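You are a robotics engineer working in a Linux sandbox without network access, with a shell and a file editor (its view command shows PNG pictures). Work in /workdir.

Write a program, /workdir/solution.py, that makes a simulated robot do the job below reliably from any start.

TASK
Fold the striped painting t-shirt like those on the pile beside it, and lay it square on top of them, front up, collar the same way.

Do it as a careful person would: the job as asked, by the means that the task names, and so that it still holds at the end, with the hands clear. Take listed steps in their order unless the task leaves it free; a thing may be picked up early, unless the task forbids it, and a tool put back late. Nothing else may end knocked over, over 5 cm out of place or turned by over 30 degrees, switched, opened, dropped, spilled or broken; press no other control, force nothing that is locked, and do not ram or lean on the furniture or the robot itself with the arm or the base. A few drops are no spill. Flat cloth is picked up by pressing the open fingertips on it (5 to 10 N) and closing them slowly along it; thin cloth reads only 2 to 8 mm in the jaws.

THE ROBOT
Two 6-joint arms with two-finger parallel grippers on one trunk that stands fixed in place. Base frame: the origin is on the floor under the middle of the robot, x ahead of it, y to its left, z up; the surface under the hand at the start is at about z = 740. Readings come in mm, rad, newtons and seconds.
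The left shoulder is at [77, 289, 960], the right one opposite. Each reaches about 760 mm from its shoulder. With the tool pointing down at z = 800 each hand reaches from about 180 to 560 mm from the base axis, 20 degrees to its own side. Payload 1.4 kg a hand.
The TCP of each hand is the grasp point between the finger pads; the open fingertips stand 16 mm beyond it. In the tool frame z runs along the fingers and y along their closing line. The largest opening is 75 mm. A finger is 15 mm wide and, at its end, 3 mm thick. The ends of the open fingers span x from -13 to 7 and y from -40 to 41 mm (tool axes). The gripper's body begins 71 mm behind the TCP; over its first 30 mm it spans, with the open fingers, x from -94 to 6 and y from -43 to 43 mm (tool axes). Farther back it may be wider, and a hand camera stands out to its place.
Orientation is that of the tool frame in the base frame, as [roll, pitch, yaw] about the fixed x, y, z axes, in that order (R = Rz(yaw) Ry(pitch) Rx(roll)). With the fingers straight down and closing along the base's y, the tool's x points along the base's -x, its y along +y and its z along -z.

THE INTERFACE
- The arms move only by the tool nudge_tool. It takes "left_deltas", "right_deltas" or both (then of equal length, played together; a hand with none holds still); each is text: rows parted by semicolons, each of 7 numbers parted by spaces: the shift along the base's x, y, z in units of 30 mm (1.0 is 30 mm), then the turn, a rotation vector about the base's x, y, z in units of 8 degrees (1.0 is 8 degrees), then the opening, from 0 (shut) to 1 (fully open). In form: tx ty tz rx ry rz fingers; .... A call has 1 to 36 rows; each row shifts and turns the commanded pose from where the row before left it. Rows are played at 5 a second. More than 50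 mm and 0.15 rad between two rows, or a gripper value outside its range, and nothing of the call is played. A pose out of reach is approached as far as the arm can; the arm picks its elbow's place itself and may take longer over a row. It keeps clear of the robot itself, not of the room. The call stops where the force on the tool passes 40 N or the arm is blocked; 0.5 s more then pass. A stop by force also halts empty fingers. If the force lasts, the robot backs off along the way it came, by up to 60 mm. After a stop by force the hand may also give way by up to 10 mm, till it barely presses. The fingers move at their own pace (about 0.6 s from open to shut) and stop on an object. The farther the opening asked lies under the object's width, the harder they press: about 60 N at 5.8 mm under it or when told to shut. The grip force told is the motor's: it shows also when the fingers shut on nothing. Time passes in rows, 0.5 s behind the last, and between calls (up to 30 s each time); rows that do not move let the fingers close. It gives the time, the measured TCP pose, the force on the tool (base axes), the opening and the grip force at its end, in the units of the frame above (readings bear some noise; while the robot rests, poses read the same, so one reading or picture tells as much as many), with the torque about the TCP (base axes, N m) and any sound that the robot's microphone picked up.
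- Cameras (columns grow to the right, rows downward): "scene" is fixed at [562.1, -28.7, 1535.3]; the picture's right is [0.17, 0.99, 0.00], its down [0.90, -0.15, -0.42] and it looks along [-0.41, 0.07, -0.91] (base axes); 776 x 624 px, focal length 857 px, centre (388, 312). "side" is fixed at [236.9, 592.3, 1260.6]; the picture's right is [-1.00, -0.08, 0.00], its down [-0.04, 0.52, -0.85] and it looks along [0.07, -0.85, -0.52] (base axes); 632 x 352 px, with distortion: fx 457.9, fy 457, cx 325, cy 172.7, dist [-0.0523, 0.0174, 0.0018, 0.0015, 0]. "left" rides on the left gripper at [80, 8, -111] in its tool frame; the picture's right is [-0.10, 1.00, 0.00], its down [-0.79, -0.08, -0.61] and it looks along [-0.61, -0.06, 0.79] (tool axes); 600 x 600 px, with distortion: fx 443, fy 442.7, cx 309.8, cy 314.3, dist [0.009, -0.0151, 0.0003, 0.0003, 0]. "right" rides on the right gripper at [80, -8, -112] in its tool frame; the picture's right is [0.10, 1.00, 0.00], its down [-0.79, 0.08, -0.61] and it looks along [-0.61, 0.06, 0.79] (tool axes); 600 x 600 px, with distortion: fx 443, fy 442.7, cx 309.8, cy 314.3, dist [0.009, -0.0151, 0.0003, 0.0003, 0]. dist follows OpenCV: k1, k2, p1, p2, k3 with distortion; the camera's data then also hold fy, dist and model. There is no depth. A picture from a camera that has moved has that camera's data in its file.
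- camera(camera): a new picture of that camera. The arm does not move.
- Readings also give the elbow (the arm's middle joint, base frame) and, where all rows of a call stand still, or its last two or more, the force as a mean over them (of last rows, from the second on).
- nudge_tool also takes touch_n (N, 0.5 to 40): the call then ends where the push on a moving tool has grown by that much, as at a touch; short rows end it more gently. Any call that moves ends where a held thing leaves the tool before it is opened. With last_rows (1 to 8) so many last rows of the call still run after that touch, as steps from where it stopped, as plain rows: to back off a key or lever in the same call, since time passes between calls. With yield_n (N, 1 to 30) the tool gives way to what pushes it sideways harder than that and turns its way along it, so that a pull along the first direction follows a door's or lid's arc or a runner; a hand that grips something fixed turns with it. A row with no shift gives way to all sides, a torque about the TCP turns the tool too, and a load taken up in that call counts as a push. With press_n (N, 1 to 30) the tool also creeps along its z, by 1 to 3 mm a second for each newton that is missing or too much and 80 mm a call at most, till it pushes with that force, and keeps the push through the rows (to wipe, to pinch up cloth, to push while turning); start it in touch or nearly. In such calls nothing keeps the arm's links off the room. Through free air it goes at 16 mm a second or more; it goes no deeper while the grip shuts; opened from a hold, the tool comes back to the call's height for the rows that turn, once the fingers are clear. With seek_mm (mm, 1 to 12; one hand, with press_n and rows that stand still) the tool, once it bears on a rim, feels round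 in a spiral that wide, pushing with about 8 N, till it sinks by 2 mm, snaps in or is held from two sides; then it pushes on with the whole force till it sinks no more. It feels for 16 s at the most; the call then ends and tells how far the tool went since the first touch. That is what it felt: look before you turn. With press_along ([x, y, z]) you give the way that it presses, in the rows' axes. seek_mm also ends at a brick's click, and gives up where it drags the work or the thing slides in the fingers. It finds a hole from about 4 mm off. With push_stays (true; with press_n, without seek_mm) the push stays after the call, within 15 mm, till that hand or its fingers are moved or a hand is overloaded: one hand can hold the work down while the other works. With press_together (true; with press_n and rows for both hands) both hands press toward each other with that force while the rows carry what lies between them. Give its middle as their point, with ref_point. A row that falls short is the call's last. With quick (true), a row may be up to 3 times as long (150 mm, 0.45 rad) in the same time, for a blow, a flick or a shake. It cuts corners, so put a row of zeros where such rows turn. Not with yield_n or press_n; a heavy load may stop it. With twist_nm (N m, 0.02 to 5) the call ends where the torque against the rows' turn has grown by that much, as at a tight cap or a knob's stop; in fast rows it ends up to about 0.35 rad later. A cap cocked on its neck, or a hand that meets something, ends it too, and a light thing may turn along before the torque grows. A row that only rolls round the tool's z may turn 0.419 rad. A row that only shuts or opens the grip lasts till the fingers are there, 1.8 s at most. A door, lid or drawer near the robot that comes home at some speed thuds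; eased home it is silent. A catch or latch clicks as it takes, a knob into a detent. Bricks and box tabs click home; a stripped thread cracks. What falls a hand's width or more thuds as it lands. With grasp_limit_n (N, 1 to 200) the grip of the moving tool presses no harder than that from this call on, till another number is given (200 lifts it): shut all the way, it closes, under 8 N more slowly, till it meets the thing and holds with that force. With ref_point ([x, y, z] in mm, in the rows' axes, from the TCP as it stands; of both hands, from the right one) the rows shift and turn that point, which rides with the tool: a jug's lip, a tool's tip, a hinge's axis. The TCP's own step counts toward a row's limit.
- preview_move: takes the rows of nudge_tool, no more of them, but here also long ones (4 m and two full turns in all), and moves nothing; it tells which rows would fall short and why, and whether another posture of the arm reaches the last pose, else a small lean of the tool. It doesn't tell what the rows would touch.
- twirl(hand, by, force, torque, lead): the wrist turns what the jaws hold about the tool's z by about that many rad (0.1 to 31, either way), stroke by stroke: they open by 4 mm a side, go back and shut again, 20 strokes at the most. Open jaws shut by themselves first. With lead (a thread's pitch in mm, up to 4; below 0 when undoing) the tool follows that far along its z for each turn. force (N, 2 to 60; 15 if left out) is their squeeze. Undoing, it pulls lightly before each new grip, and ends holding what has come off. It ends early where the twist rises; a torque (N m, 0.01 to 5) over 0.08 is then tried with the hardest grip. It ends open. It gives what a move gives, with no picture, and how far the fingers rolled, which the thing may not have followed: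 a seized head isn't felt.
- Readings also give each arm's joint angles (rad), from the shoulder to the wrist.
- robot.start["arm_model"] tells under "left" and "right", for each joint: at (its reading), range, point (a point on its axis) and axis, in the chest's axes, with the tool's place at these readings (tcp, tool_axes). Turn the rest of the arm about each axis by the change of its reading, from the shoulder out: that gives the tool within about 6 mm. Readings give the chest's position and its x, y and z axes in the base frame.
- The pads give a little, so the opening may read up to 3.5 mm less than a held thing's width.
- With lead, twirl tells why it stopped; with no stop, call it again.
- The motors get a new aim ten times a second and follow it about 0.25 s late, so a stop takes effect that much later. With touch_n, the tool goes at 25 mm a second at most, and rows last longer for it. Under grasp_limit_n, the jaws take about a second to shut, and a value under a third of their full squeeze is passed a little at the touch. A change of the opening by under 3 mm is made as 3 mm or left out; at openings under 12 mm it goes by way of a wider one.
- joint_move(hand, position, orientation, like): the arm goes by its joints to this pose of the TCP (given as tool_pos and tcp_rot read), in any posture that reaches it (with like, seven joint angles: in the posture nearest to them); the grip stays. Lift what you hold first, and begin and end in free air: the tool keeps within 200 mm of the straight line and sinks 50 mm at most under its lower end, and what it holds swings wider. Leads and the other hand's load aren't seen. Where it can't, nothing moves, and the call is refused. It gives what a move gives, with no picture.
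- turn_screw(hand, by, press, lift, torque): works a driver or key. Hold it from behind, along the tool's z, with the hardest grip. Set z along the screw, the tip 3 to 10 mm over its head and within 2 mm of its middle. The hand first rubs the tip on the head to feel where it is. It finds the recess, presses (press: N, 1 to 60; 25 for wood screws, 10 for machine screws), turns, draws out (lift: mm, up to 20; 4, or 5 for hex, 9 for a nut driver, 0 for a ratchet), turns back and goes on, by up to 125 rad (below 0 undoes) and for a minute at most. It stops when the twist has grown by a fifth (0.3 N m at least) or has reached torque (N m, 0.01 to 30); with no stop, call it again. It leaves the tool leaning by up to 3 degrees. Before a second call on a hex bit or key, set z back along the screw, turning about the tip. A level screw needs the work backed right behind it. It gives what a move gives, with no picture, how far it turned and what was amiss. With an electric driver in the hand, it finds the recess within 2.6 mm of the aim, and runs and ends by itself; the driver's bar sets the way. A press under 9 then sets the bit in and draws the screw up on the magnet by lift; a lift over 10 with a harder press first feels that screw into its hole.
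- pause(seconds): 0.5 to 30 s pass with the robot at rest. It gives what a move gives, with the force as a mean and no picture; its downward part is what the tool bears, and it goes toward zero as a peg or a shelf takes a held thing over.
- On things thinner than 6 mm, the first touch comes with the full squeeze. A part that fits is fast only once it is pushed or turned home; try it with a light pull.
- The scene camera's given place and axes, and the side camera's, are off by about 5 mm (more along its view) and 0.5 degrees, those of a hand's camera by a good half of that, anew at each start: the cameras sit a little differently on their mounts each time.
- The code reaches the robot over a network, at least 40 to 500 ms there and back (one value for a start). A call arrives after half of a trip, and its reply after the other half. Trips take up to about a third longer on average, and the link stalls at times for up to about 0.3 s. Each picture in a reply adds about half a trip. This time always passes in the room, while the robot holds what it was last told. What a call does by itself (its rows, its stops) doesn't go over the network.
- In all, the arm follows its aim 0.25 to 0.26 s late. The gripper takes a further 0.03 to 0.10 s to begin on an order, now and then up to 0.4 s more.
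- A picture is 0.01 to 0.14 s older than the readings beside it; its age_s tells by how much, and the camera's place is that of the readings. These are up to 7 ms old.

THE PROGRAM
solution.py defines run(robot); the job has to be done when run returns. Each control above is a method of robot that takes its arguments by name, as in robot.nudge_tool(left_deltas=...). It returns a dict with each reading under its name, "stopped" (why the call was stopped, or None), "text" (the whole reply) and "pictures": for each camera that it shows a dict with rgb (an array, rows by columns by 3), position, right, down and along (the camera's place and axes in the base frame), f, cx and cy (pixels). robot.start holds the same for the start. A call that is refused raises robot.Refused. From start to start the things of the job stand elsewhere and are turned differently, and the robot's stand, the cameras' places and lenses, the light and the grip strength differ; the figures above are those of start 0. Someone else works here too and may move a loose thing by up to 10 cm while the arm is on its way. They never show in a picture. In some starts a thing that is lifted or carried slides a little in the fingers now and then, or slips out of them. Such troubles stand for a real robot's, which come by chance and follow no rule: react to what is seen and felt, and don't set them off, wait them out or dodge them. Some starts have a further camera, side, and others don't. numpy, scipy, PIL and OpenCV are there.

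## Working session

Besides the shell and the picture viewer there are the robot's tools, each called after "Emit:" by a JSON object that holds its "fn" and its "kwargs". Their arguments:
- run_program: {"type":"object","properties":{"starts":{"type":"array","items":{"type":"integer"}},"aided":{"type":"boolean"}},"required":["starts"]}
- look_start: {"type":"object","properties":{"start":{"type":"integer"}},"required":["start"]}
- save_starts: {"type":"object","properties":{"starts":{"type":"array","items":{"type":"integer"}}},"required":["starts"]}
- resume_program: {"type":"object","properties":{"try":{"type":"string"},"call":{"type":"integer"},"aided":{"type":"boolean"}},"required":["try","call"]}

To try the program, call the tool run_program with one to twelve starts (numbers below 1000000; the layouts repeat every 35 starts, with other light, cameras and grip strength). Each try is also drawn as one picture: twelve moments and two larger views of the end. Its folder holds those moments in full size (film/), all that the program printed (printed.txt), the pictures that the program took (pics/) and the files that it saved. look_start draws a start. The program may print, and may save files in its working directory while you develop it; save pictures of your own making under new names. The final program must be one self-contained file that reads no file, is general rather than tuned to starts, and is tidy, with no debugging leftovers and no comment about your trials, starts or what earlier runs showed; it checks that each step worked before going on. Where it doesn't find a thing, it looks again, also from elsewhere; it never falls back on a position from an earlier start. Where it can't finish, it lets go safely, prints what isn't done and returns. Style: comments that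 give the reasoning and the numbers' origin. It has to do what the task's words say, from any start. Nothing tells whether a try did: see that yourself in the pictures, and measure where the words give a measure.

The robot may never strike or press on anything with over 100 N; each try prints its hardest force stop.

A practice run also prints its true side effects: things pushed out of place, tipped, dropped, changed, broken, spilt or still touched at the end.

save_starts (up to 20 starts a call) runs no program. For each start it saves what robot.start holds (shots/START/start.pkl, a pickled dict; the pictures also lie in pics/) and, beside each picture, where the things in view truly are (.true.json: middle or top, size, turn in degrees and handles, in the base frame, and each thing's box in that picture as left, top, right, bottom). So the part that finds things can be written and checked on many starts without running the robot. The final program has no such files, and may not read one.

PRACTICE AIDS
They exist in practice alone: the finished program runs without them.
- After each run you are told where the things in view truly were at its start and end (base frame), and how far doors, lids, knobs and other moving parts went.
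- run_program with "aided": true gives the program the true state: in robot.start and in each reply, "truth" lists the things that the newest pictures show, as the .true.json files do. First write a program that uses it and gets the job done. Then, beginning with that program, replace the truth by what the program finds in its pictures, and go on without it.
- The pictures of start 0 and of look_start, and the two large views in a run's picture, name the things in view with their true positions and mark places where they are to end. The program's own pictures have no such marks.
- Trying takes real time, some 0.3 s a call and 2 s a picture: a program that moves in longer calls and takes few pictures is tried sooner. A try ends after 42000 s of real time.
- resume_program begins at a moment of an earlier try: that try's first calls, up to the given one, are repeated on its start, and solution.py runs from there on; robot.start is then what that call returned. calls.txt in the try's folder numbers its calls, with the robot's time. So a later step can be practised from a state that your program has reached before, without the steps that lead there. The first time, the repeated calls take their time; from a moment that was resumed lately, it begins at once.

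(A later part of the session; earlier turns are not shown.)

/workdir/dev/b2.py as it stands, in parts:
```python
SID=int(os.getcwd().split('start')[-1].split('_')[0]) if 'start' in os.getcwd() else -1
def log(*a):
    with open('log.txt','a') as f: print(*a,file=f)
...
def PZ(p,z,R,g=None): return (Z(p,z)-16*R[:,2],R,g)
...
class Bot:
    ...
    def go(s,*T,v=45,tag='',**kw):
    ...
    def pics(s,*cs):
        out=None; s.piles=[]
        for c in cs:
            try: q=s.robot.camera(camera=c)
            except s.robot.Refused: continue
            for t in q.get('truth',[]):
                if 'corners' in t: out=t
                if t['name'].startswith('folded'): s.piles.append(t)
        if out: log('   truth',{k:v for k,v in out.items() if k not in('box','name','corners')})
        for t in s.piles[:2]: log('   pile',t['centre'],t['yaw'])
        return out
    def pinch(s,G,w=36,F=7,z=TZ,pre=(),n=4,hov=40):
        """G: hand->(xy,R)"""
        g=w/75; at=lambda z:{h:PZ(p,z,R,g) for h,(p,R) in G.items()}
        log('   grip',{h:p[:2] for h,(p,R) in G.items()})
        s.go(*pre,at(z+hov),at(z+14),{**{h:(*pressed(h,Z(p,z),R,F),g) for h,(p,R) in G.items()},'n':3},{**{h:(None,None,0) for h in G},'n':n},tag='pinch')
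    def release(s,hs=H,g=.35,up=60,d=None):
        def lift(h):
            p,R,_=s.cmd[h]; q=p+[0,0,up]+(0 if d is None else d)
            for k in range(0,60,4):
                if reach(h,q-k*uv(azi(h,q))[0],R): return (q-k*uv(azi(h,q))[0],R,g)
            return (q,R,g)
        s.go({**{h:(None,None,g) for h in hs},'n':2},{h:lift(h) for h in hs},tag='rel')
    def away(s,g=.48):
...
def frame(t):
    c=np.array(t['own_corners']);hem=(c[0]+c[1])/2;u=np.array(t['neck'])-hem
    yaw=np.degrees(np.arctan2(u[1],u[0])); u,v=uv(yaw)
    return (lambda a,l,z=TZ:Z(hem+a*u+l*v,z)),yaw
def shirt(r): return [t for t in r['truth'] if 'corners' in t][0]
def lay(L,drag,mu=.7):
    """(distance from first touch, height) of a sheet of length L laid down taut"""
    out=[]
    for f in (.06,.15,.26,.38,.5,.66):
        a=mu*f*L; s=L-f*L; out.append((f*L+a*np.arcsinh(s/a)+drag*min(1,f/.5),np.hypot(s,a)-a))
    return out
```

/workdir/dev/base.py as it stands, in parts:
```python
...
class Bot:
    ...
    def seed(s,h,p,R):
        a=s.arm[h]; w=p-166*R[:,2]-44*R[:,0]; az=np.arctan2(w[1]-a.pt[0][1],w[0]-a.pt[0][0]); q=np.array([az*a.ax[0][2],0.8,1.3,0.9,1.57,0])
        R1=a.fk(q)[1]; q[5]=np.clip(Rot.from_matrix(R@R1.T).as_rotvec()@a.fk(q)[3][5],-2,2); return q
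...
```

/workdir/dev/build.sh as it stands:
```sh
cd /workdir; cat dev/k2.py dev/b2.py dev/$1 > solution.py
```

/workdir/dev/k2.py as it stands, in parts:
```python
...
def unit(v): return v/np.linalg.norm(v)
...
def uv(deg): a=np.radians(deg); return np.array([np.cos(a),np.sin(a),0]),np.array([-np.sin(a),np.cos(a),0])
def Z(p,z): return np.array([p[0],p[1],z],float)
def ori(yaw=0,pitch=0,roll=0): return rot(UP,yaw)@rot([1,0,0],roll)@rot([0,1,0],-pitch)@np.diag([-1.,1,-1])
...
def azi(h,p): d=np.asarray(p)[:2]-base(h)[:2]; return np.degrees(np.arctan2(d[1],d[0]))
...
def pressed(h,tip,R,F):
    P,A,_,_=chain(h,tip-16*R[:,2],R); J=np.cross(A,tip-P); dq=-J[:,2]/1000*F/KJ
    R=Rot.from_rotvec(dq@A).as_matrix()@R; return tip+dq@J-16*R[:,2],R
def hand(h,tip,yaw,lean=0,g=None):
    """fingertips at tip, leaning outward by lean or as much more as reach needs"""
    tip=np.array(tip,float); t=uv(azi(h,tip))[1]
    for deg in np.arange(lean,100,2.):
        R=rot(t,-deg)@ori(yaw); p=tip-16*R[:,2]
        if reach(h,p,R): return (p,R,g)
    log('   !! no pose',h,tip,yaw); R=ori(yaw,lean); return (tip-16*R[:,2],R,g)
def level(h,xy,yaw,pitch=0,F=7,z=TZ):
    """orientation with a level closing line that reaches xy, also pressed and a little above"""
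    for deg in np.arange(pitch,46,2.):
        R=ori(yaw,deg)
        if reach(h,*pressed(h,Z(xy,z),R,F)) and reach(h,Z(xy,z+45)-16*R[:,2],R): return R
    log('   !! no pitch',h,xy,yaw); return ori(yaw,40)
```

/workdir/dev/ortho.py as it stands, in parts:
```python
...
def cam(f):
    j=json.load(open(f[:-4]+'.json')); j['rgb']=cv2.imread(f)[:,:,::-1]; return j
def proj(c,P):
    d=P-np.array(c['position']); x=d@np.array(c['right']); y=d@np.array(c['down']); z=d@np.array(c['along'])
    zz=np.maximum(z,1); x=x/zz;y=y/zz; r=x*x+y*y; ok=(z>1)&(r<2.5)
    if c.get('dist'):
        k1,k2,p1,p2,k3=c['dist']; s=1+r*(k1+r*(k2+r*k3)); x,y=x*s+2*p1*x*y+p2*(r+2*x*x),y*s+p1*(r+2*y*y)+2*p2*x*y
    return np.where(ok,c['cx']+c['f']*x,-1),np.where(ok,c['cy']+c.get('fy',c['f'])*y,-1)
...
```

```bash
cd /workdir; cat > dev/e8.py <<'E'
import cv2
DRY=globals().get('DRY',False)
def V(*a): return np.array(a,float)
HALF=[(0,166),(264,167),(248,205),(336,260),(346,252),(408,143),(438,66),(451,54),(436,25)]
OUT=np.array(HALF+[(a,-l) for a,l in HALF[::-1]],float)
def proj(c,P):
    d=P-c['position']; z=d@c['along']; zz=np.maximum(z,1); x=d@c['right']/zz; y=d@c['down']/zz; r=x*x+y*y; ok=(z>1)&(r<2.5)
    if c.get('dist') is not None:
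        k1,k2,p1,p2,k3=c['dist']; s=1+r*(k1+r*(k2+r*k3)); x,y=x*s+2*p1*x*y+p2*(r+2*x*x),y*s+p1*(r+2*y*y)+2*p2*x*y
    return np.where(ok,c['cx']+c['f']*x,-9).astype('f4'),np.where(ok,c['cy']+c.get('fy',c['f'])*y,-9).astype('f4')
GX,GY=np.meshgrid(np.arange(190,720,2.),np.arange(-320,440,2.),indexing='ij'); OFF=np.zeros(2)
def top(c,z):
    im=cv2.remap(cv2.GaussianBlur(c['rgb'],(0,0),1),*proj(c,np.dstack([GX+OFF[0],GY+OFF[1],0*GX+z])),cv2.INTER_LINEAR).astype('f4')
    s=im.sum(2); w=(im[...,0]-im[...,2])/(s+1); wood=w>.16; br=np.median(s[wood])
    return np.where(wood,-1,np.where((s>.68*br)|(w<-.13),1,0)).astype('f4')
def calib(c,S):
    m=top(c,742); P=np.array([S(a,l)[:2] for a,l in OUT]); t=np.full(m.shape,-1,'f4')
    cv2.fillPoly(t,[np.int32(((P-[190,-320])/2)[:,::-1]*16)],1,shift=4)
    r=cv2.resize(cv2.matchTemplate(m,t[10:-10,10:-10],cv2.TM_CCORR),(42,42),interpolation=cv2.INTER_CUBIC); i=np.unravel_index(r.argmax(),r.shape); OFF[:]=np.array(i)-20.5; log('offset',OFF)
def blob(b,seed,z,fake):
    b.go({'left':hand('left',[260,470,930],20,0,.6),'right':hand('right',[260,-470,930],-20,0,.6)},tag='away'); b.pics('scene','side')
    if DRY:
        m=np.zeros(GX.shape,'u1'); cv2.fillPoly(m,[np.int32((V(*fake)-[190,-320])/2)[:,::-1]],1); return np.c_[GX[m>0],GY[m>0],0*GX[m>0]]
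    m=(top(b.pic['scene'],z)>0).astype('u1'); m=cv2.morphologyEx(m,cv2.MORPH_CLOSE,np.ones((3,3))); m=cv2.morphologyEx(m,cv2.MORPH_OPEN,np.ones((3,3)))
    n,lab=cv2.connectedComponents(m); near=(np.hypot(GX-seed[0],GY-seed[1])<70)&(m>0); m=lab==np.bincount(lab[near]).argmax()
    b.n=getattr(b,'n',0)+1; cv2.imwrite('mask%d.png'%b.n,m[::-1,::-1]*np.uint8(255)); return np.c_[GX[m],GY[m],0*GX[m]]
def ext(P,*d):
    s=P@unit(V(*d,0)); return P[s>s.max()-3].mean(0)
def edgegrip(b,G,w,out,F,pre=(),z=TZ,shift=.8):
    """G: hand -> (edge point, inward direction, orientation). Returns where the jaws end."""
    g=w/75; C={h:e+n*(w/2-out)+3*uv(azi(h,e))[0] for h,(e,n,R) in G.items()}; E={h:C[h]+G[h][1]*shift*w/2 for h in G}
    log('   edges',{h:G[h][0][:2] for h in G},'centres',{h:C[h][:2] for h in G})
    b.go(*pre,{h:PZ(C[h],z+50,G[h][2],g) for h in G},tag='hover'); b.pics('left','right')
    b.go({h:PZ(C[h],z+16,G[h][2],g) for h in G},{**{h:(*pressed(h,Z(C[h],z),G[h][2],F),g) for h in G},'n':3},{'n':1},{**{h:(*pressed(h,Z(E[h],z),G[h][2],F),0) for h in G},'n':6},{'n':1},tag='grip')
    b.pics('left','right'); return E
def sweep(b,d,dist,g=.4,up=70):
    b.go({h:(None,None,g) for h in H},{h:(b.cmd[h][0]+d[h]*dist,None,None) for h in H},v=14,tag='open')
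    b.pics('left','right'); b.release(g=g,up=up)
def R1(b,S,yaw,l,x0,xe=556):
    aL,aR=385,30; pts={'left':S(aL,l+4),'right':S(aR,l-4)}; D=aL-aR+2
    yw={'left':yaw-10,'right':yaw+25}; pit={'left':0,'right':-8}
    b.pinch({h:(pts[h],level(h,pts[h],yw[h],pit[h])) for h in H},pre=[{h:hand(h,Z(pts[h]+V(0,SG[h]*60,0),830),yw[h],0,.48) for h in H}])
    m=(pts['left']+pts['right'])/2
    def P(m,z,a=90):
        f=(a-yaw)/(90-yaw); return {h:hand(h,Z(Z(m,0)+SG[h]*D/2*uv(a)[0],z),yw[h]*(1-f)+(60 if h=='left' else 90)*f) for h in H}
    y=22; L=l+166-14
    T=[{**P(m,785,yaw),'n':2},P(m-V(0,40,0),850,yaw+20),P([380,40],970,60),P([250,y],1085),P([225,y],1092),{'n':1},P([x0,y],TZ+L+12)]
    T+=[P([x0+d,y],TZ+h) for d,h in lay(L,xe-x0-L-5,.5)]+[P([xe,y],762)]
    b.go(*T,v=38,tag='R1'); b.release()
def S3(b,w,out,sw,W=(180,170)):
    P=blob(b,(480,40),748,[(585,-185),(585,250),(430,265),(240,150),(300,60),(345,75),(340,-185)])
    hem,cuff=ext(P,-1,-1),ext(P,-1,.25); hem=V(P[abs(P[:,1]-hem[1]-14)<6,0].min(),hem[1]+10,0)
    k=np.polyfit(*np.array([(y,P[abs(P[:,1]-y)<3,0].max()) for y in hem[1]+np.arange(70,300,20)]).T,1); log('   crease',k)
    e={'left':cuff,'right':hem}; n=V(1,0,0); yw={'left':-90,'right':90}; cap=w-out
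    E=edgegrip(b,{h:(e[h],n,level(h,e[h]+n*20,yw[h],0)) for h in H},w,out,7,pre=[{h:hand(h,Z(e[h]+n*20,850),yw[h],0,w/75) for h in H}])
    xf={h:np.polyval(k,e[h][1])-Wd-12 for h,Wd in zip(H,W)}; end={h:2*xf[h]-e[h][0]-cap-.1*w for h in H}; log('   fold',xf,end)
    T=[]
    for t,s in ((.03,.35),(.25,.85),(.5,1),(.78,.65),(1,0)):
        T.append({h:hand(h,[E[h][0]+t*(end[h]-E[h][0]),E[h][1],TZ+(18 if h=='left' else 14)+s*.36*(end[h]-E[h][0])],yw[h]) for h in H})
    b.go(*T,v=25,tag='S3'); sweep(b,{h:n for h in H},sw)
def S4(b,w,out,sw,ya):
    P=blob(b,(490,40),750,[(585,-185),(585,240),(490,265),(405,240),(415,-185)])
    e={'right':ext(P,1,-1),'left':ext(P,-1,-1)}; yw={'right':ya,'left':-ya}; n={'right':uv(ya)[1],'left':uv(-ya)[1]}
    sh={'right':ext(P,.9,.45),'left':ext(P,-.9,.45)}; tip=P[:,1].max(); log('   shoulders',sh,tip)
    pit={'right':8,'left':26}; G={h:(e[h],n[h],level(h,e[h]+n[h]*20,yw[h],pit[h])) for h in H}
    E=edgegrip(b,G,w,out,8,z=TZ+1,pre=[{'right':hand('right',Z(e['right'],850),ya,0,w/75),'left':hand('left',Z(e['left']+V(-30,110,0),850),-ya,20,w/75)}])
    y0=(E['left'][1]+E['right'][1])/2
    def Q(y,z,ln=34): return {h:hand(h,[E[h][0],y+(E[h][1]-y0)*(z<790 and y<y0+20),z],yw[h],ln if h=='left' else 0) for h in H}
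    b.go({**Q(y0+2,785),'n':2},Q(y0+5,900),Q(y0+10,1005),v=32,tag='slide'); t=b.pics('scene','side')
    neck=65 if DRY else t['neck'][1]; ye=neck-8-.7*(w-out)-5; log('   neck',neck,'y0',y0,'ye',ye)
    b.go(Q(ye-130,905),Q(ye-55,830),Q(ye,772),v=30,tag='S4'); sweep(b,{h:V(0,1,0) for h in H},sw)
def push(b,c,y1,back=False,ln=0):
    s=-1 if back else 1; R=ori(-90*s,-ln); y0=c[1]-s*(94.5+7+25); e=y1-s*(94.5+7); x=c[0]+5
    b.go({'right':hand('right',[x,y0,900],-90*s,0,1)},{'right':PZ([x,y0],800,R,1)},{'right':PZ([x,y0],750,R,1),'n':3},tag='to pile'); b.pics('right')
    b.go({'right':PZ([x,e],750,R,1)},v=22,tag='push')
    b.go({'right':PZ([x,e-s*20],752,R,1)},{'right':PZ([x,e-s*25],850,R,1)},{'right':hand('right',[x,e-s*25,930],-60*s)},tag='off')
def seepile(b,y):
    b.go({'right':hand('right',[385,y,1000],0,-12,1)},tag='see'); t=b.pics('right'); return V(*b.piles[0]['centre']) if b.piles and not DRY else V(330,y,771)
def carry(b,c0,w,out,F,sw,ya):
    P=blob(b,(490,-40),755,[(590,-150),(590,50),(490,70),(400,50),(400,-150)])
    py=min(-280,P[:,1].min()-115); push(b,c0,py); c=seepile(b,py)
    e={'left':ext(P,.85,.5),'right':ext(P,-.85,.5)}; yw={'left':-ya,'right':ya}; n={'left':-uv(-ya)[1],'right':-uv(ya)[1]}; pit={'left':10,'right':28}
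    G={h:(e[h],n[h],level(h,e[h]+n[h]*20,yw[h],pit[h],F)) for h in H}
    E=edgegrip(b,G,w,out,F,z=TZ+2,pre=[{'left':hand('left',Z(e['left'],860),-ya,0,w/75),'right':hand('right',Z(e['right']+V(-30,-110,0),860),ya,20,w/75)}])
    m=(E['left']+E['right'])/2; d=E['left']-E['right']; D=np.linalg.norm(d); a0=np.degrees(np.arctan2(d[1],d[0])); L=m[1]-P[:,1].min(); back=P[:,1].max()-m[1]; log('   D,L,back',D,L,back)
    def Q(m,z,a=90):
        f=(a-a0)/(90-a0); return {'left':hand('left',Z(Z(m,0)+D/2*uv(a)[0],z),-ya*(1-f)+(-50)*f),'right':hand('right',Z(Z(m,0)-D/2*uv(a)[0],z),ya*(1-f)+60*f,36-8*f)}
    top=783; xe=c[0]+114-back; x0=xe-L+8; y=c[1]
    b.go({**Q(m,785,a0),'n':2},Q(m-V(0,45,0),880,a0),Q(m-V(15,110,0),970,a0+15),Q([400,-150],top+L+35,60),Q([x0+30,y],top+L+35),Q([x0,y],top+L+25),v=30,tag='hang'); b.pics('scene','side','left','right')
    T=[Q([x0,y],top+L)]+[Q([x0+d,y],top+h+10) for d,h in lay(L,-12,.6)[1:5]]+[Q([xe,y],top+22)]
    b.go(*T,v=26,tag='laypile'); b.pics('scene','side'); sweep(b,{h:V(1,0,0) for h in H},sw)
    b.go({'left':hand('left',[300,100,950],-30)},{'left':hand('left',[260,470,930],20)}); c=seepile(b,y); b.pics('scene','side')
    b.go({'right':hand('right',[c[0],y-130,860],90,20,1)},tag='sideview'); b.pics('right')
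    push(b,c,c0[1],True,15); seepile(b,c0[1]); b.pics('scene','side')
ST=[1,2,5,7,8,11,13,20,21,22,23,29]
def run(robot):
    b=Bot(robot); S,yaw=frame(shirt(robot.start)); k=ST.index(SID)
    c0=V(*[t for t in robot.start['truth'] if t['name'].startswith('folded')][0]['centre'])
    try:
        b.go({'left':hand('left',[260,470,930],20,0,.6),'right':hand('right',[260,-470,930],-20,0,.6)},tag='away'); b.pics('scene','side'); calib(b.pic['scene'],S)
        v1=[(92,250),(96,250),(96,280)][k%3]; v3=[(44,10,40),(44,10,0),(34,12,30),(56,10,45)][k%4]
        v4=[(50,10,35,45),(50,10,0,45),(40,10,30,35),(60,8,45,45)][k//3]; v5=[(60,8,10,35,45),(70,8,12,40,45),(50,8,10,30,45),(60,8,10,0,45)][(k+k//4)%4]
        log('VARIANT',v1,v3,v4,v5)
        R1(b,S,yaw,*v1); S3(b,*v3); S4(b,*v4); carry(b,c0,*v5)
    except Fail as e: log('FAILED',e); b.pics('scene','side','left','right')
E
python3 - <<'E'
s=open('/workdir/dev/b2.py').read()
s=s.replace("        out=None; s.piles=[]\n","        out=None; s.piles=[]; s.pic={}\n").replace("            for t in q.get('truth',[]):","            s.pic.update(q['pictures'])\n            for t in q.get('truth',[]):")
s=s.replace("        s.go({**{h:(None,None,g) for h in hs},'n':2},{h:lift(h) for h in hs},tag='rel')","        s.go(*([{h:(None,None,g) for h in hs}] if s.cmd[hs[0]][2]<g-.01 else []),{h:lift(h) for h in hs},tag='rel')")
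open('/workdir/dev/b2.py','w').write(s)
E
bash dev/build.sh e8.py; python3 dev/dry.py 1,2,5,7,8,11,13,20,21,22,23,29 '!!|offs' 2>&1 | cut -c1-150 | head -90
python3 - <<'E'
import sys; sys.path.insert(0,'/workdir/dev')
from ortho import *
for s in range(35):
    c=cam(f'/workdir/shots/{s}/pics/000_scene.png'); P=np.array([[600,-190,745],[600,270,745],[230,170,745],[330,-190,745],[230,-380,790],[450,-380,790]]); u,v=proj(c,P); h,w=c['rgb'].shape[:2]
    print(s,''.join('x' if 0<a<w and 0<b<h else '.' for a,b in zip(u,v)),'S' if os.path.exists(f'/workdir/shots/{s}/pics/000_side.png') else '-',end=' | ')
E
```

```text
1 time 122
offset [-2.5 -0.5]
   !! pinch gap/plat/table/slackL/slackR [14.  4. 41. 10. 40.] rows [13 18 17 13  0] of 22
   !! open gap/plat/table/slackL/slackR [124. 230.  91.  -0.  72.] rows [2 0 0 3 3] of 4
   !! slide gap/plat/table/slackL/slackR [  5. 166.  36.   7.   6.] rows [ 7  0  0 11 11] of 12
   !! S4 gap/plat/table/slackL/slackR [  6. 168.  76.  16.   7.] rows [ 3 10 10  0  7] of 11
   !! open gap/plat/table/slackL/slackR [ 20. 168.  76.  84. -13.] rows [0 0 0 3 3] of 4
   !! rel gap/plat/table/slackL/slackR [  2. 170. 111.  88.  -0.] rows [1 0 0 0 0] of 2
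   !! hang gap/plat/table/slackL/slackR [  2. 150.  43.   8.  43.] rows [25 25  0  7 25] of 26
   !! laypile gap/plat/table/slackL/slackR [ -2. 129. 108.   7.  35.] rows [ 0  0 11  9  9] of 12
   !! open gap/plat/table/slackL/slackR [  2. 140. 108.  -9.  37.] rows [0 0 0 3 0] of 4
   !! rel gap/plat/table/slackL/slackR [  7. 174. 143.   0.  57.] rows [0 0 0 0 0] of 2
2 time 123
offset [ 9.5 -6.5]
   !! pinch gap/plat/table/slackL/slackR [-23.   2.  32.  11.  10.] rows [14 18 18 14 14] of 23
   !! R1 gap/plat/table/slackL/slackR [-28.  17.  59.   7.   7.] rows [ 2  0  0 19 19] of 39
   !! slide gap/plat/table/slackL/slackR [  5. 166.  36.   7.   6.] rows [ 7  0  0 11 11] of 12
   !! S4 gap/plat/table/slackL/slackR [  6. 168.  76.  16.   7.] rows [ 3 10 10  0  7] of 11
   !! open gap/plat/table/slackL/slackR [ 20. 168.  76.  84. -13.] rows [0 0 0 3 3] of 4
   !! rel gap/plat/table/slackL/slackR [  2. 170. 111.  88.  -0.] rows [1 0 0 0 0] of 2
   !! grip gap/plat/table/slackL/slackR [ 16. 135.   4.  12. 109.] rows [11  3  3  0 10] of 12
   !! hang gap/plat/table/slackL/slackR [ -8. 145.  29.   6.  45.] rows [26 26  0 17 26] of 27
   !! laypile gap/plat/table/slackL/slackR [-12. 124. 108.   8.  32.] rows [ 0  0 11  5  9] of 12
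   !! open gap/plat/table/slackL/slackR [ -7. 134. 108. -13.  34.] rows [0 0 0 3 0] of 4
   !! rel gap/plat/table/slackL/slackR [  1. 171. 143.  -0.  57.] rows [0 0 0 0 0] of 2
5 time 122
offset [9.5 0.5]
   !! open gap/plat/table/slackL/slackR [124. 243.  91.  -3.  71.] rows [0 0 0 3 3] of 4
   !! slide gap/plat/table/slackL/slackR [  5. 166.  36.   7.   6.] rows [ 7  0  0 11 11] of 12
   !! S4 gap/plat/table/slackL/slackR [  6. 168.  76.  16.   7.] rows [ 3 10 10  0  7] of 11
   !! open gap/plat/table/slackL/slackR [ 20. 168.  76.  84. -13.] rows [0 0 0 3 3] of 4
   !! rel gap/plat/table/slackL/slackR [  2. 170. 111.  88.  -0.] rows [1 0 0 0 0] of 2
   !! hang gap/plat/table/slackL/slackR [ 13. 148.  43.   6.  41.] rows [25  0  0 23 25] of 26
   !! laypile gap/plat/table/slackL/slackR [  5. 134. 108.   7.  37.] rows [ 0  0 11  0  9] of 12
   !! open gap/plat/table/slackL/slackR [  9. 146. 108.  -4.  39.] rows [0 0 0 3 0] of 4
   !! rel gap/plat/table/slackL/slackR [ 15. 176. 143.   2.  58.] rows [0 0 0 0 0] of 2
7 time 122
offset [-6.5  4.5]
   !! pinch gap/plat/table/slackL/slackR [32. -8. 45. 10. 13.] rows [14 18 18 12 14] of 23
   !! slide gap/plat/table/slackL/slackR [  5. 166.  36.   7.   6.] rows [ 7  0  0 11 11] of 12
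   !! S4 gap/plat/table/slackL/slackR [  6. 168.  76.  16.   7.] rows [ 3 10 10  0  7] of 11
   !! rel gap/plat/table/slackL/slackR [ 11. 170. 111.  98.  10.] rows [1 0 0 0 1] of 2
   !! hang gap/plat/table/slackL/slackR [  2. 150.  43.   8.  43.] rows [25 25  0  7 25] of 26
   !! laypile gap/plat/table/slackL/slackR [ -2. 129. 108.   7.  35.] rows [ 0  0 11  9  9] of 12
   !! open gap/plat/table/slackL/slackR [  2. 140. 108.  11.  37.] rows [0 0 0 0 0] of 2
   !! rel gap/plat/table/slackL/slackR [  3. 147. 143.   6.  43.] rows [0 0 0 1 0] of 2
8 time 122
offset [ 0.5 -0.5]
   !! pinch gap/plat/table/slackL/slackR [ 7. -1. 37. 11.  9.] rows [14 18 18 14 14] of 23
   !! R1 gap/plat/table/slackL/slackR [ 8. 12. 64.  7.  7.] rows [ 2  0  0 19 19] of 39
   !! open gap/plat/table/slackL/slackR [124. 230.  91.  -0.  72.] rows [2 0 0 3 3] of 4
   !! slide gap/plat/table/slackL/slackR [  5. 166.  36.   7.   6.] rows [ 7  0  0 11 11] of 12
   !! S4 gap/plat/table/slackL/slackR [  6. 168.  76.  16.   7.] rows [ 3 10 10  0  7] of 11
   !! rel gap/plat/table/slackL/slackR [ 11. 170. 111.  98.  10.] rows [1 0 0 0 1] of 2
   !! grip gap/plat/table/slackL/slackR [ 16. 135.   4.  12. 109.] rows [11  3  3  0 10] of 12
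   !! hang gap/plat/table/slackL/slackR [ -8. 145.  29.   6.  45.] rows [26 26  0 17 26] of 27
   !! laypile gap/plat/table/slackL/slackR [-12. 124. 108.   8.  32.] rows [ 0  0 11  5  9] of 12
   !! open gap/plat/table/slackL/slackR [ -7. 134. 108. -13.  34.] rows [0 0 0 3 0] of 4
   !! rel gap/plat/table/slackL/slackR [  1. 171. 143.  -0.  57.] rows [0 0 0 0 0] of 2
11 time 121
offset [  6.5 -10.5]
   !! pinch gap/plat/table/slackL/slackR [13. -1. 36.  7. 10.] rows [14 18 18 12 14] of 23
   !! slide gap/plat/table/slackL/slackR [  5. 166.  36.   7.   6.] rows [ 7  0  0 11 11] of 12
   !! S4 gap/plat/table/slackL/slackR [  6. 168.  76.  16.   7.] rows [ 3 10 10  0  7] of 11
   !! rel gap/plat/table/slackL/slackR [ 11. 170. 111.  98.  10.] rows [1 0 0 0 1] of 2
   !! hang gap/plat/table/slackL/slackR [ 13. 148.  43.   6.  41.] rows [25  0  0 23 25] of 26
   !! laypile gap/plat/table/slackL/slackR [  5. 134. 108.   7.  37.] rows [ 0  0 11  0  9] of 12
   !! open gap/plat/table/slackL/slackR [  9. 146. 108.  -4.  39.] rows [0 0 0 3 0] of 4
   !! rel gap/plat/table/slackL/slackR [ 15. 176. 143.   2.  58.] rows [0 0 0 0 0] of 2
13 time 122
offset [-5.5 -9.5]
   !! open gap/plat/table/slackL/slackR [124. 243.  91.  -3.  71.] rows [0 0 0 3 3] of 4
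   !! slide gap/plat/table/slackL/slackR [  9. 142.  37.  10.  10.] rows [7 0 0 7 3] of 12
   !! open gap/plat/table/slackL/slackR [ 33. 147.  75.  80.  -5.] rows [0 0 0 3 3] of 4
   !! hang gap/plat/table/slackL/slackR [  2. 150.  43.   8.  43.] rows [25 25  0  7 25] of 26
   !! laypile gap/plat/table/slackL/slackR [ -2. 129. 108.   7.  35.] rows [ 0  0 11  9  9] of 12
   !! open gap/plat/table/slackL/slackR [  2. 140. 108.  11.  37.] rows [0 0 0 0 0] of 2
   !! rel gap/plat/table/slackL/slackR [  3. 147. 143.   6.  43.] rows [0 0 0 1 0] of 2
20 time 123
offset [-1.5 -0.5]
   !! slide gap/plat/table/slackL/slackR [  9. 142.  37.  10.  10.] rows [7 0 0 7 3] of 12
   !! open gap/plat/table/slackL/slackR [ 33. 147.  75.  80.  -5.] rows [0 0 0 3 3] of 4
   !! hang gap/plat/table/slackL/slackR [  2. 150.  43.   8.  43.] rows [25 25  0  7 25] of 26
   !! laypile gap/plat/table/slackL/slackR [ -2. 129. 108.   7.  35.] rows [ 0  0 11  9  9] of 12
   !! open gap/plat/table/slackL/slackR [  2. 140. 108.  -9.  37.] rows [0 0 0 3 0] of 4
   !! rel gap/plat/table/slackL/slackR [  7. 174. 143.   0.  57.] rows [0 0 0 0 0] of 2
21 time 123
offset [-12.5   2.5]
   !! pinch gap/plat/table/slackL/slackR [ 6. -9. 45. 13.  9.] rows [14 18 18 14 14] of 23
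   !! R1 gap/plat/table/slackL/slackR [ 6. 13. 71.  6.  7.] rows [ 2  0  0  6 19] of 39
0 ..xx.. S | 1 xxxx.x S | 2 xxxxxx S | 3 x.xx.. S | 4 x.xxxx S | 5 xxxx.. S | 6 xxxxxx S | 7 .xxx.. S | 8 xxxx.x S | 9 .xx... S | 10 xxxx.. S | 11 xxxx.. S | 12 xxxx.. S | 13 xxxx.. S | 14 xxxx.. S | 15 x.xxxx S | 16 x.xx.x S | 17 .xxx.. S | 18 xxxx.x S | 19 x.xx.x S | 20 xxxx.x S | 21 x.xx.. S | 22 xxxx.. S | 23 x.xx.. S | 24 xxxxx. S | 25 .xx... S | 26 xxxx.x S | 27 xxxx.. S | 28 xxxxxx S | 29 x.xxxx S | 30 x.xx.x S | 31 xxxx.x S | 32 x.xxxx S | 33 xxxxxx S | 34 .xxx.. S | 
```

```bash
cd /workdir; cp /tmp/tpl.png dev/tpl.png; cat > dev/handerr.py <<'E'
import sys,pickle; sys.path.insert(0,'dev')
from ortho import *
from scipy.optimize import least_squares
from scipy.spatial.transform import Rotation as Rot
from scipy.ndimage import map_coordinates,gaussian_filter
np.set_printoptions(suppress=True,precision=1,linewidth=200)
tp=cv2.resize(cv2.medianBlur(cv2.imread('dev/tpl.png'),7),None,fx=.5,fy=.5,interpolation=cv2.INTER_AREA)[:,:,::-1].astype('f4')
HALF=[(0,166),(264,167),(248,205),(336,260),(346,252),(408,143),(438,66),(451,54),(436,25)]
OUT=np.array(HALF+[(a,-l) for a,l in HALF[::-1]],float)
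m=np.zeros(tp.shape[:2],'u1'); cv2.fillPoly(m,[np.int32(np.c_[290-OUT[:,1],480-OUT[:,0]])],1)
ch=lambda im:(im[...,0]-im[...,2])/(im.sum(-1)+1)
blue=np.clip(-(ch(tp)-.02)/.25,0,1)*m*(abs(np.arange(580)-290)<170)
T=np.stack([1-m,blue]).astype('f4')
def feats(c):
    im=cv2.GaussianBlur(c['rgb'],(0,0),1).astype('f4'); w=ch(im); s=im.sum(2); wd=np.median(w[w>.16]); br=np.median(s[w>.16]); g=np.median(w[(s>1.0*br)&(w<.12)])
    ok=((s>.62*br)|(w<g-.12)|(w>.16)).astype('u1'); ok[430:]=0; ok=cv2.erode(cv2.morphologyEx(ok,cv2.MORPH_CLOSE,np.ones((5,5))),np.ones((9,9)))
    return np.clip((w-g)/(wd-g)*2-.5,0,1),np.clip((g-w)/.22,0,1),ok
def fit(c,t,x0=None):
    oc=np.array(t['own_corners']); hem=(oc[0]+oc[1])/2; u=np.array(t['neck'])-hem; u[2]=0; u/=np.linalg.norm(u); v=np.array([-u[1],u[0],0])
    wd,bl,ok=feats(c); iy,ix=np.nonzero(ok[::5,::5]); iy*=5; ix*=5
    K=np.array([[c['f'],0,c['cx']],[0,c.get('fy',c['f']),c['cy']],[0,0,1]]); n=cv2.undistortPoints(np.c_[ix,iy].astype('f4')[:,None],K,np.array(c.get('dist',[0]*5),float))[:,0]
    rays=n[:,:1]*c['right']+n[:,1:]*c['down']+np.array(c['along']); pos=np.array(c['position'])
    def al(x):
        r=Rot.from_rotvec(np.radians(x[:3])).apply(rays); p=pos+x[3:]; P=p+r*((742.5-p[2])/np.minimum(r[:,2],-.05))[:,None]-hem; return 480-P@u,290-P@v
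    x=np.zeros(6); i,j=al(x); keep=(i>-10)&(i<520)&(j>0)&(j<580); rays=rays[keep]; W=wd[iy,ix][keep]; B=bl[iy,ix][keep]
    for sg,wb in((14,0),(6,0),(2.5,0),(3,1),(1.3,1)):
        G=[gaussian_filter(a,sg) for a in T]
        def res(x):
            q=al(x); return np.r_[map_coordinates(G[0],q,order=1,mode='nearest')-W,wb*(map_coordinates(G[1],q,order=1,mode='nearest')-B),x[3:]/(3 if not wb else 12),x[:3]/10]
        r=least_squares(res,x,x_scale=[.2]*3+[1]*3,diff_step=None,loss='soft_l1',f_scale=.3,max_nfev=25); x=r.x
    return x,np.sqrt(np.mean(r.fun**2))
if __name__=='__main__':
  O={'left':[],'right':[]}
  for s in range(35):
    st=pickle.load(open(f'shots/{s}/start.pkl','rb'))
    for h in O:
        f=f'shots/{s}/pics/000_{h}.png'; c=cam(f); t=[t for t in json.load(open(f'shots/{s}/pics/000_scene.true.json'))['things'] if 'corners' in t][0]
        x,e=fit(c,t); R=Rot.from_euler('xyz',st[h+'_tcp_rot']).as_matrix(); tip=np.array(st[h+'_tool_pos'])+16*R[:,2]; d=tip-c['position']
        te=x[3:]+Rot.from_rotvec(np.radians(x[:3])).apply(d)-d; O[h].append(np.r_[x,te,e]); print(s,h[0],x[:3],x[3:],'tip',te,round(e,2))
  for h in O: a=np.array(O[h]); a=a[a[:,-1]<.17]; print(h,len(a),'mean',a.mean(0),'sd',a.std(0))
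E
python3 dev/handerr.py 2>&1 | awk 'NR<=40 || /mean/'
```

```text
0 l [ 0.  -2.  -2.5] [-0.8 -0.   2.3] tip [ 3.  -3.6  5.1] 0.09
0 r [ 0.  -0.9  4.1] [-0.4  0.1  1.9] tip [0.9 6.  3.3] 0.05
1 l [ 1.3  1.1 -1.4] [-0.8  0.5 -0.1] tip [-3.5  1.5 -1.7] 0.07
1 r [ 2.  -1.1  2.4] [-1.9 -0.   1.2] tip [0.1 7.8 3.3] 0.05
2 l [1.  2.3 3.3] [ 0.6  0.7 -0.8] tip [-4.1  7.4 -3.9] 0.06
2 r [-1.8 -1.1  1.9] [ 0.4 -0.1  3.8] tip [ 2.5 -1.3  5. ] 0.05
3 l [0.5 1.7 1.6] [-0.3  0.2 -2.1] tip [-3.8  3.6 -4.4] 0.06
3 r [-0.9  1.6  2.3] [ 0.5 -0.3 -1.6] tip [-3.5  1.  -4. ] 0.06
4 l [ 2.   0.1 -0.7] [ 1.8  0.2 -0.5] tip [ 1.4  3.6 -0.9] 0.06
4 r [-3.9 -0.2  4.7] [ 1.5 -0.2 -4.5] tip [ 1.4 -2.2 -4.7] 0.06
5 l [ 0.3  2.4 -0.3] [-2.3  0.2  0.7] tip [-7.6  0.5 -2.6] 0.07
5 r [-0.4  0.  -3. ] [ 4.3  0.  -2.2] tip [ 4.6 -5.1 -2.3] 0.06
6 l [0.8 0.  1.4] [ 0.3 -0.6 -5.2] tip [ 0.5  3.3 -5.4] 0.07
6 r [ 0.2  0.2 -0.7] [ 0.3  0.7 -2.2] tip [-0.1  0.2 -2.5] 0.06
7 l [0.8 0.8 1.8] [-0.4  0.1 -1. ] tip [-2.   4.2 -2.2] 0.05
7 r [-3.1  0.8 -3.2] [ 0.2  0.2 -6.8] tip [ -1.3 -11.2  -8.1] 0.06
8 l [ 0.2 -0.9  0.6] [ 1.7 -0.3 -1.2] tip [3.8 1.1 0. ] 0.05
8 r [-0.7  1.4  2.4] [-0.5 -1.   0.5] tip [-3.9  0.7 -1.4] 0.06
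9 l [-0.3  0.4 -0.6] [ 0.3 -0.6 -0.9] tip [-0.8 -1.9 -1.4] 0.05
9 r [ 0.2 -0.7 -0.1] [-0.1  0.6  1.2] tip [1.5 0.8 2.2] 0.07
10 l [ 1.7 -0.3 -0.9] [-0.1  1.5  1. ] tip [0.5 4.  1.2] 0.05
10 r [-1.3 -0.1  1.7] [ 3.2  0.1 -0.1] tip [ 3.2 -0.5 -0.1] 0.05
11 l [1.3 0.5 4. ] [-1.4 -0.4  0.5] tip [-2.1  8.  -0.2] 0.06
11 r [-1.5 -1.1  3.1] [ 2.3  0.1 -0.1] tip [4.1 1.1 1.2] 0.05
12 l [ 0.4 -0.4  2.2] [-0.  -0.6 -0.4] tip [1.1 3.5 0.1] 0.06
12 r [ 0.   0.6 -2.4] [ 0.5  0.9 -4.5] tip [-0.6 -2.4 -5.3] 0.06
13 l [-0.4 -0.5 -2. ] [ 3.   0.1 -0.4] tip [ 3.8 -3.7  0.4] 0.07
13 r [ 1.9 -0.8 -1.1] [ 0.5  2.5 -0.6] tip [2.5 5.1 0.9] 0.06
14 l [ 1.7 -0.  -2. ] [-0.2  0.2  3.1] tip [-0.4  1.2  2.9] 0.06
14 r [ 0.8  1.2 -3. ] [-0.4  0.5 -1.1] tip [-2.6 -1.9 -2.6] 0.04
15 l [ 0.2 -0.2 -0.1] [ 0.6 -0.4 -0.5] tip [ 1.1 -0.1 -0.2] 0.07
15 r [-0.9  1.9  0.1] [-1.8 -0.6  1.1] tip [-6.  -2.6 -1.6] 0.07
16 l [ 1.2 -0.2 -4.6] [-0.3  0.6  0.2] tip [-0.7 -3.1  0.3] 0.06
16 r [ 2.2 -1.  -0.3] [0.8 1.5 0.8] tip [3.  5.8 2.6] 0.05
17 l [-0.5 -0.2  0.8] [-0.1  0.   0.9] tip [0.5 0.1 1.2] 0.06
17 r [-2.4  0.1 -1.5] [ 0.4  0.  -4.6] tip [ 0.3 -7.5 -4.9] 0.07
18 l [1.4 2.6 1.5] [ 0.1  0.4 -0.1] tip [-5.5  5.7 -3.7] 0.08
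18 r [ 1.8  0.6 -3.1] [-0.1  2.  -1.3] tip [-0.8  1.8 -1.8] 0.06
19 l [-0.4  2.3  2.9] [ 0.1 -0.7 -2. ] tip [-4.8  2.4 -5. ] 0.05
19 r [-0.6 -0.  -2.3] [ 0.4  0.  -0.2] tip [ 0.6 -4.5 -0.2] 0.05
left 35 mean [ 0.4  0.1  0.8  0.2 -0.3 -0.5 -0.   1.5 -0.7  0.1] sd [1.  1.4 2.1 1.  0.9 1.5 3.6 3.1 2.6 0. ]
right 35 mean [-0.6 -0.  -0.   0.3  0.3 -0.6  0.3 -1.  -0.6  0.1] sd [1.8 0.9 2.3 1.2 0.8 2.9 2.5 4.7 3.7 0. ]
```

```bash
cd /workdir; python3 - <<'E'
s=open('dev/handerr.py').read()
a=s.index("        r=least_squares"); b=s.index("if __name__")
s=s[:a]+"""        for it in range(8):
            f=res(x); J=np.array([(res(x+d)-res(x-d))/(2*d.max()) for d in np.diag([.05]*3+[.3]*3)]).T; w=1/np.sqrt(1+(f/.3)**2)
            x=x-np.linalg.solve(J.T@(J*w[:,None]),J.T@(f*w))
    return x,np.sqrt(np.mean(f**2))
"""+s[b:]
open('dev/handerr.py','w').write(s)
E
python3 dev/handerr.py 2>&1 | awk 'NR<=24 || /mean/'
```

```text
0 l [ 0.  -3.4 -2.5] [-9.6  0.6 -1.8] tip [-2.5 -3.   3.1] 0.05
0 r [ 0.7 -1.5  4.3] [-3.1 -5.8 -2. ] tip [-0.7  1.9  0.3] 0.05
1 l [ 0.9  2.3 -1.7] [5.4 4.6 5.6] tip [0.  4.2 2.4] 0.06
1 r [ 2.  -1.   2.4] [-1.9 -0.1  2.9] tip [-0.1  7.7  4.8] 0.05
2 l [0.8 3.2 3.1] [5.3 2.2 4. ] tip [-1.5  8.2 -0.2] 0.06
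2 r [-1.5 -1.5  2.1] [-1.5 -2.8  1.6] tip [ 1.4 -2.9  3.4] 0.05
3 l [0.4 2.9 1.5] [6.8 2.5 5.1] tip [0.4 5.2 1.1] 0.05
3 r [0.1 2.  2.9] [ 4.9 -9.5 -2.1] tip [-0.2 -5.3 -4.9] 0.04
4 l [ 2.4  0.4 -0.7] [ 2.9 -2.3  1.1] tip [2.  2.1 0.4] 0.06
4 r [-2.7  0.6  5.4] [ 7.5 -8.  -3.2] tip [ 5.3 -6.6 -4.5] 0.05
5 l [-0.3  3.6 -0.5] [4.4 5.  5.8] tip [-3.8  3.7  1.1] 0.06
5 r [-0.6  0.2 -3.1] [ 6.   1.3 -2. ] tip [ 5.8 -4.3 -2.4] 0.05
6 l [1.1 1.8 1.4] [10.3 -1.5  3.3] tip [6.5 2.9 0.6] 0.05
6 r [-0.5  0.4 -1.1] [ 1.   6.6 -1. ] tip [ 0.3  4.  -1.7] 0.05
7 l [0.7 0.6 1.8] [-1.9  0.6 -1.5] tip [-3.   4.6 -2.4] 0.05
7 r [-2.7  3.1 -2.7] [11.7 -3.2  3.1] tip [  5.  -13.1  -1.3] 0.04
8 l [ 0.5 -1.1  0.7] [ 0.8 -2.7 -2.5] tip [ 3.3 -0.6 -1. ] 0.05
8 r [-0.8  2.   2.5] [ 2.1 -2.1  6.8] tip [-2.8 -0.5  4. ] 0.04
9 l [-0.4  0.8 -0.7] [ 2.9  0.5 -0.3] tip [ 1.1 -1.3 -1.3] 0.04
9 r [ 0.3 -1.5 -0.4] [-4.9  0.7 -2.5] tip [-1.5  0.9 -0.2] 0.07
10 l [ 1.7 -0.5 -0.9] [-1.6  1.4  1. ] tip [-0.6  4.   1.4] 0.04
10 r [-1.2 -0.   1.9] [ 4.7 -1.  -1.4] tip [ 4.5 -1.  -1.5] 0.05
11 l [2.1 1.  4.4] [-0.  -7.6  7.2] tip [-1.9  3.3  5.7] 0.05
11 r [-1.8 -1.6  3.1] [-0.   1.7 -4.3] tip [ 3.1  2.3 -2.2] 0.05
left 35 mean [ 0.4  0.1  0.8  0.4 -0.6 -0.4  0.1  1.4 -0.5  0.1] sd [1.1 2.2 2.2 4.9 4.1 4.4 2.5 3.5 2.7 0. ]
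right 35 mean [-0.5  0.3  0.   2.  -0.5  0.3  1.4 -1.5 -0.1  0. ] sd [1.6 1.6 2.5 4.7 4.4 3.4 2.8 5.4 2.9 0. ]
```

```bash
cd /workdir; cat > dev/e9.py <<'E'
def V(*a): return np.array(a,float)
def run(robot):
    b=Bot(robot); out=[]
    def shot(T,*cs):
        b.go(T,tag='to'); b.pics(*cs); out.append({k:v for k,v in b.r.items() if k.startswith(('left','right'))}); pickle.dump(out,open('reads.pkl','wb'))
    A={'left':hand('left',[260,470,930],20,0,.6),'right':hand('right',[260,-470,930],-20,0,.6)}
    try:
        shot({h:hand(h,[400,SG[h]*190+30,1000],-SG[h]*90,0,1) for h in H},'left','right','scene')
        shot({h:hand(h,[370,SG[h]*200+30,1010],-SG[h]*20,0,1) for h in H},'left','right')
        shot({h:hand(h,[300,SG[h]*170+30,880],-SG[h]*70,0,.6) for h in H},'left','right')
        shot({h:hand(h,[560,SG[h]*170+30,860],-SG[h]*45,0,.6) for h in H},'left','right')
        shot({h:hand(h,[430,SG[h]*170+30,860],SG[h]*30,10,.6) for h in H},'left','right')
        shot({h:hand(h,[400,SG[h]*190+30,1000],-SG[h]*90,0,1) for h in H},'left','right')
        shot({'left':A['left'],'right':hand('right',[330,-420,1010],0,-5,1)},'right')
        shot({'right':hand('right',[330,-450,1010],-90,0,1)},'right')
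        shot({'right':hand('right',[330,-330,1010],60,0,1)},'right')
        shot(A,'scene','side')
    except Fail as e: log('FAILED',e)
E
bash dev/build.sh e9.py; python3 dev/dry.py 1,3 '!!'
```

```text
1 time 36
3 time 36
```

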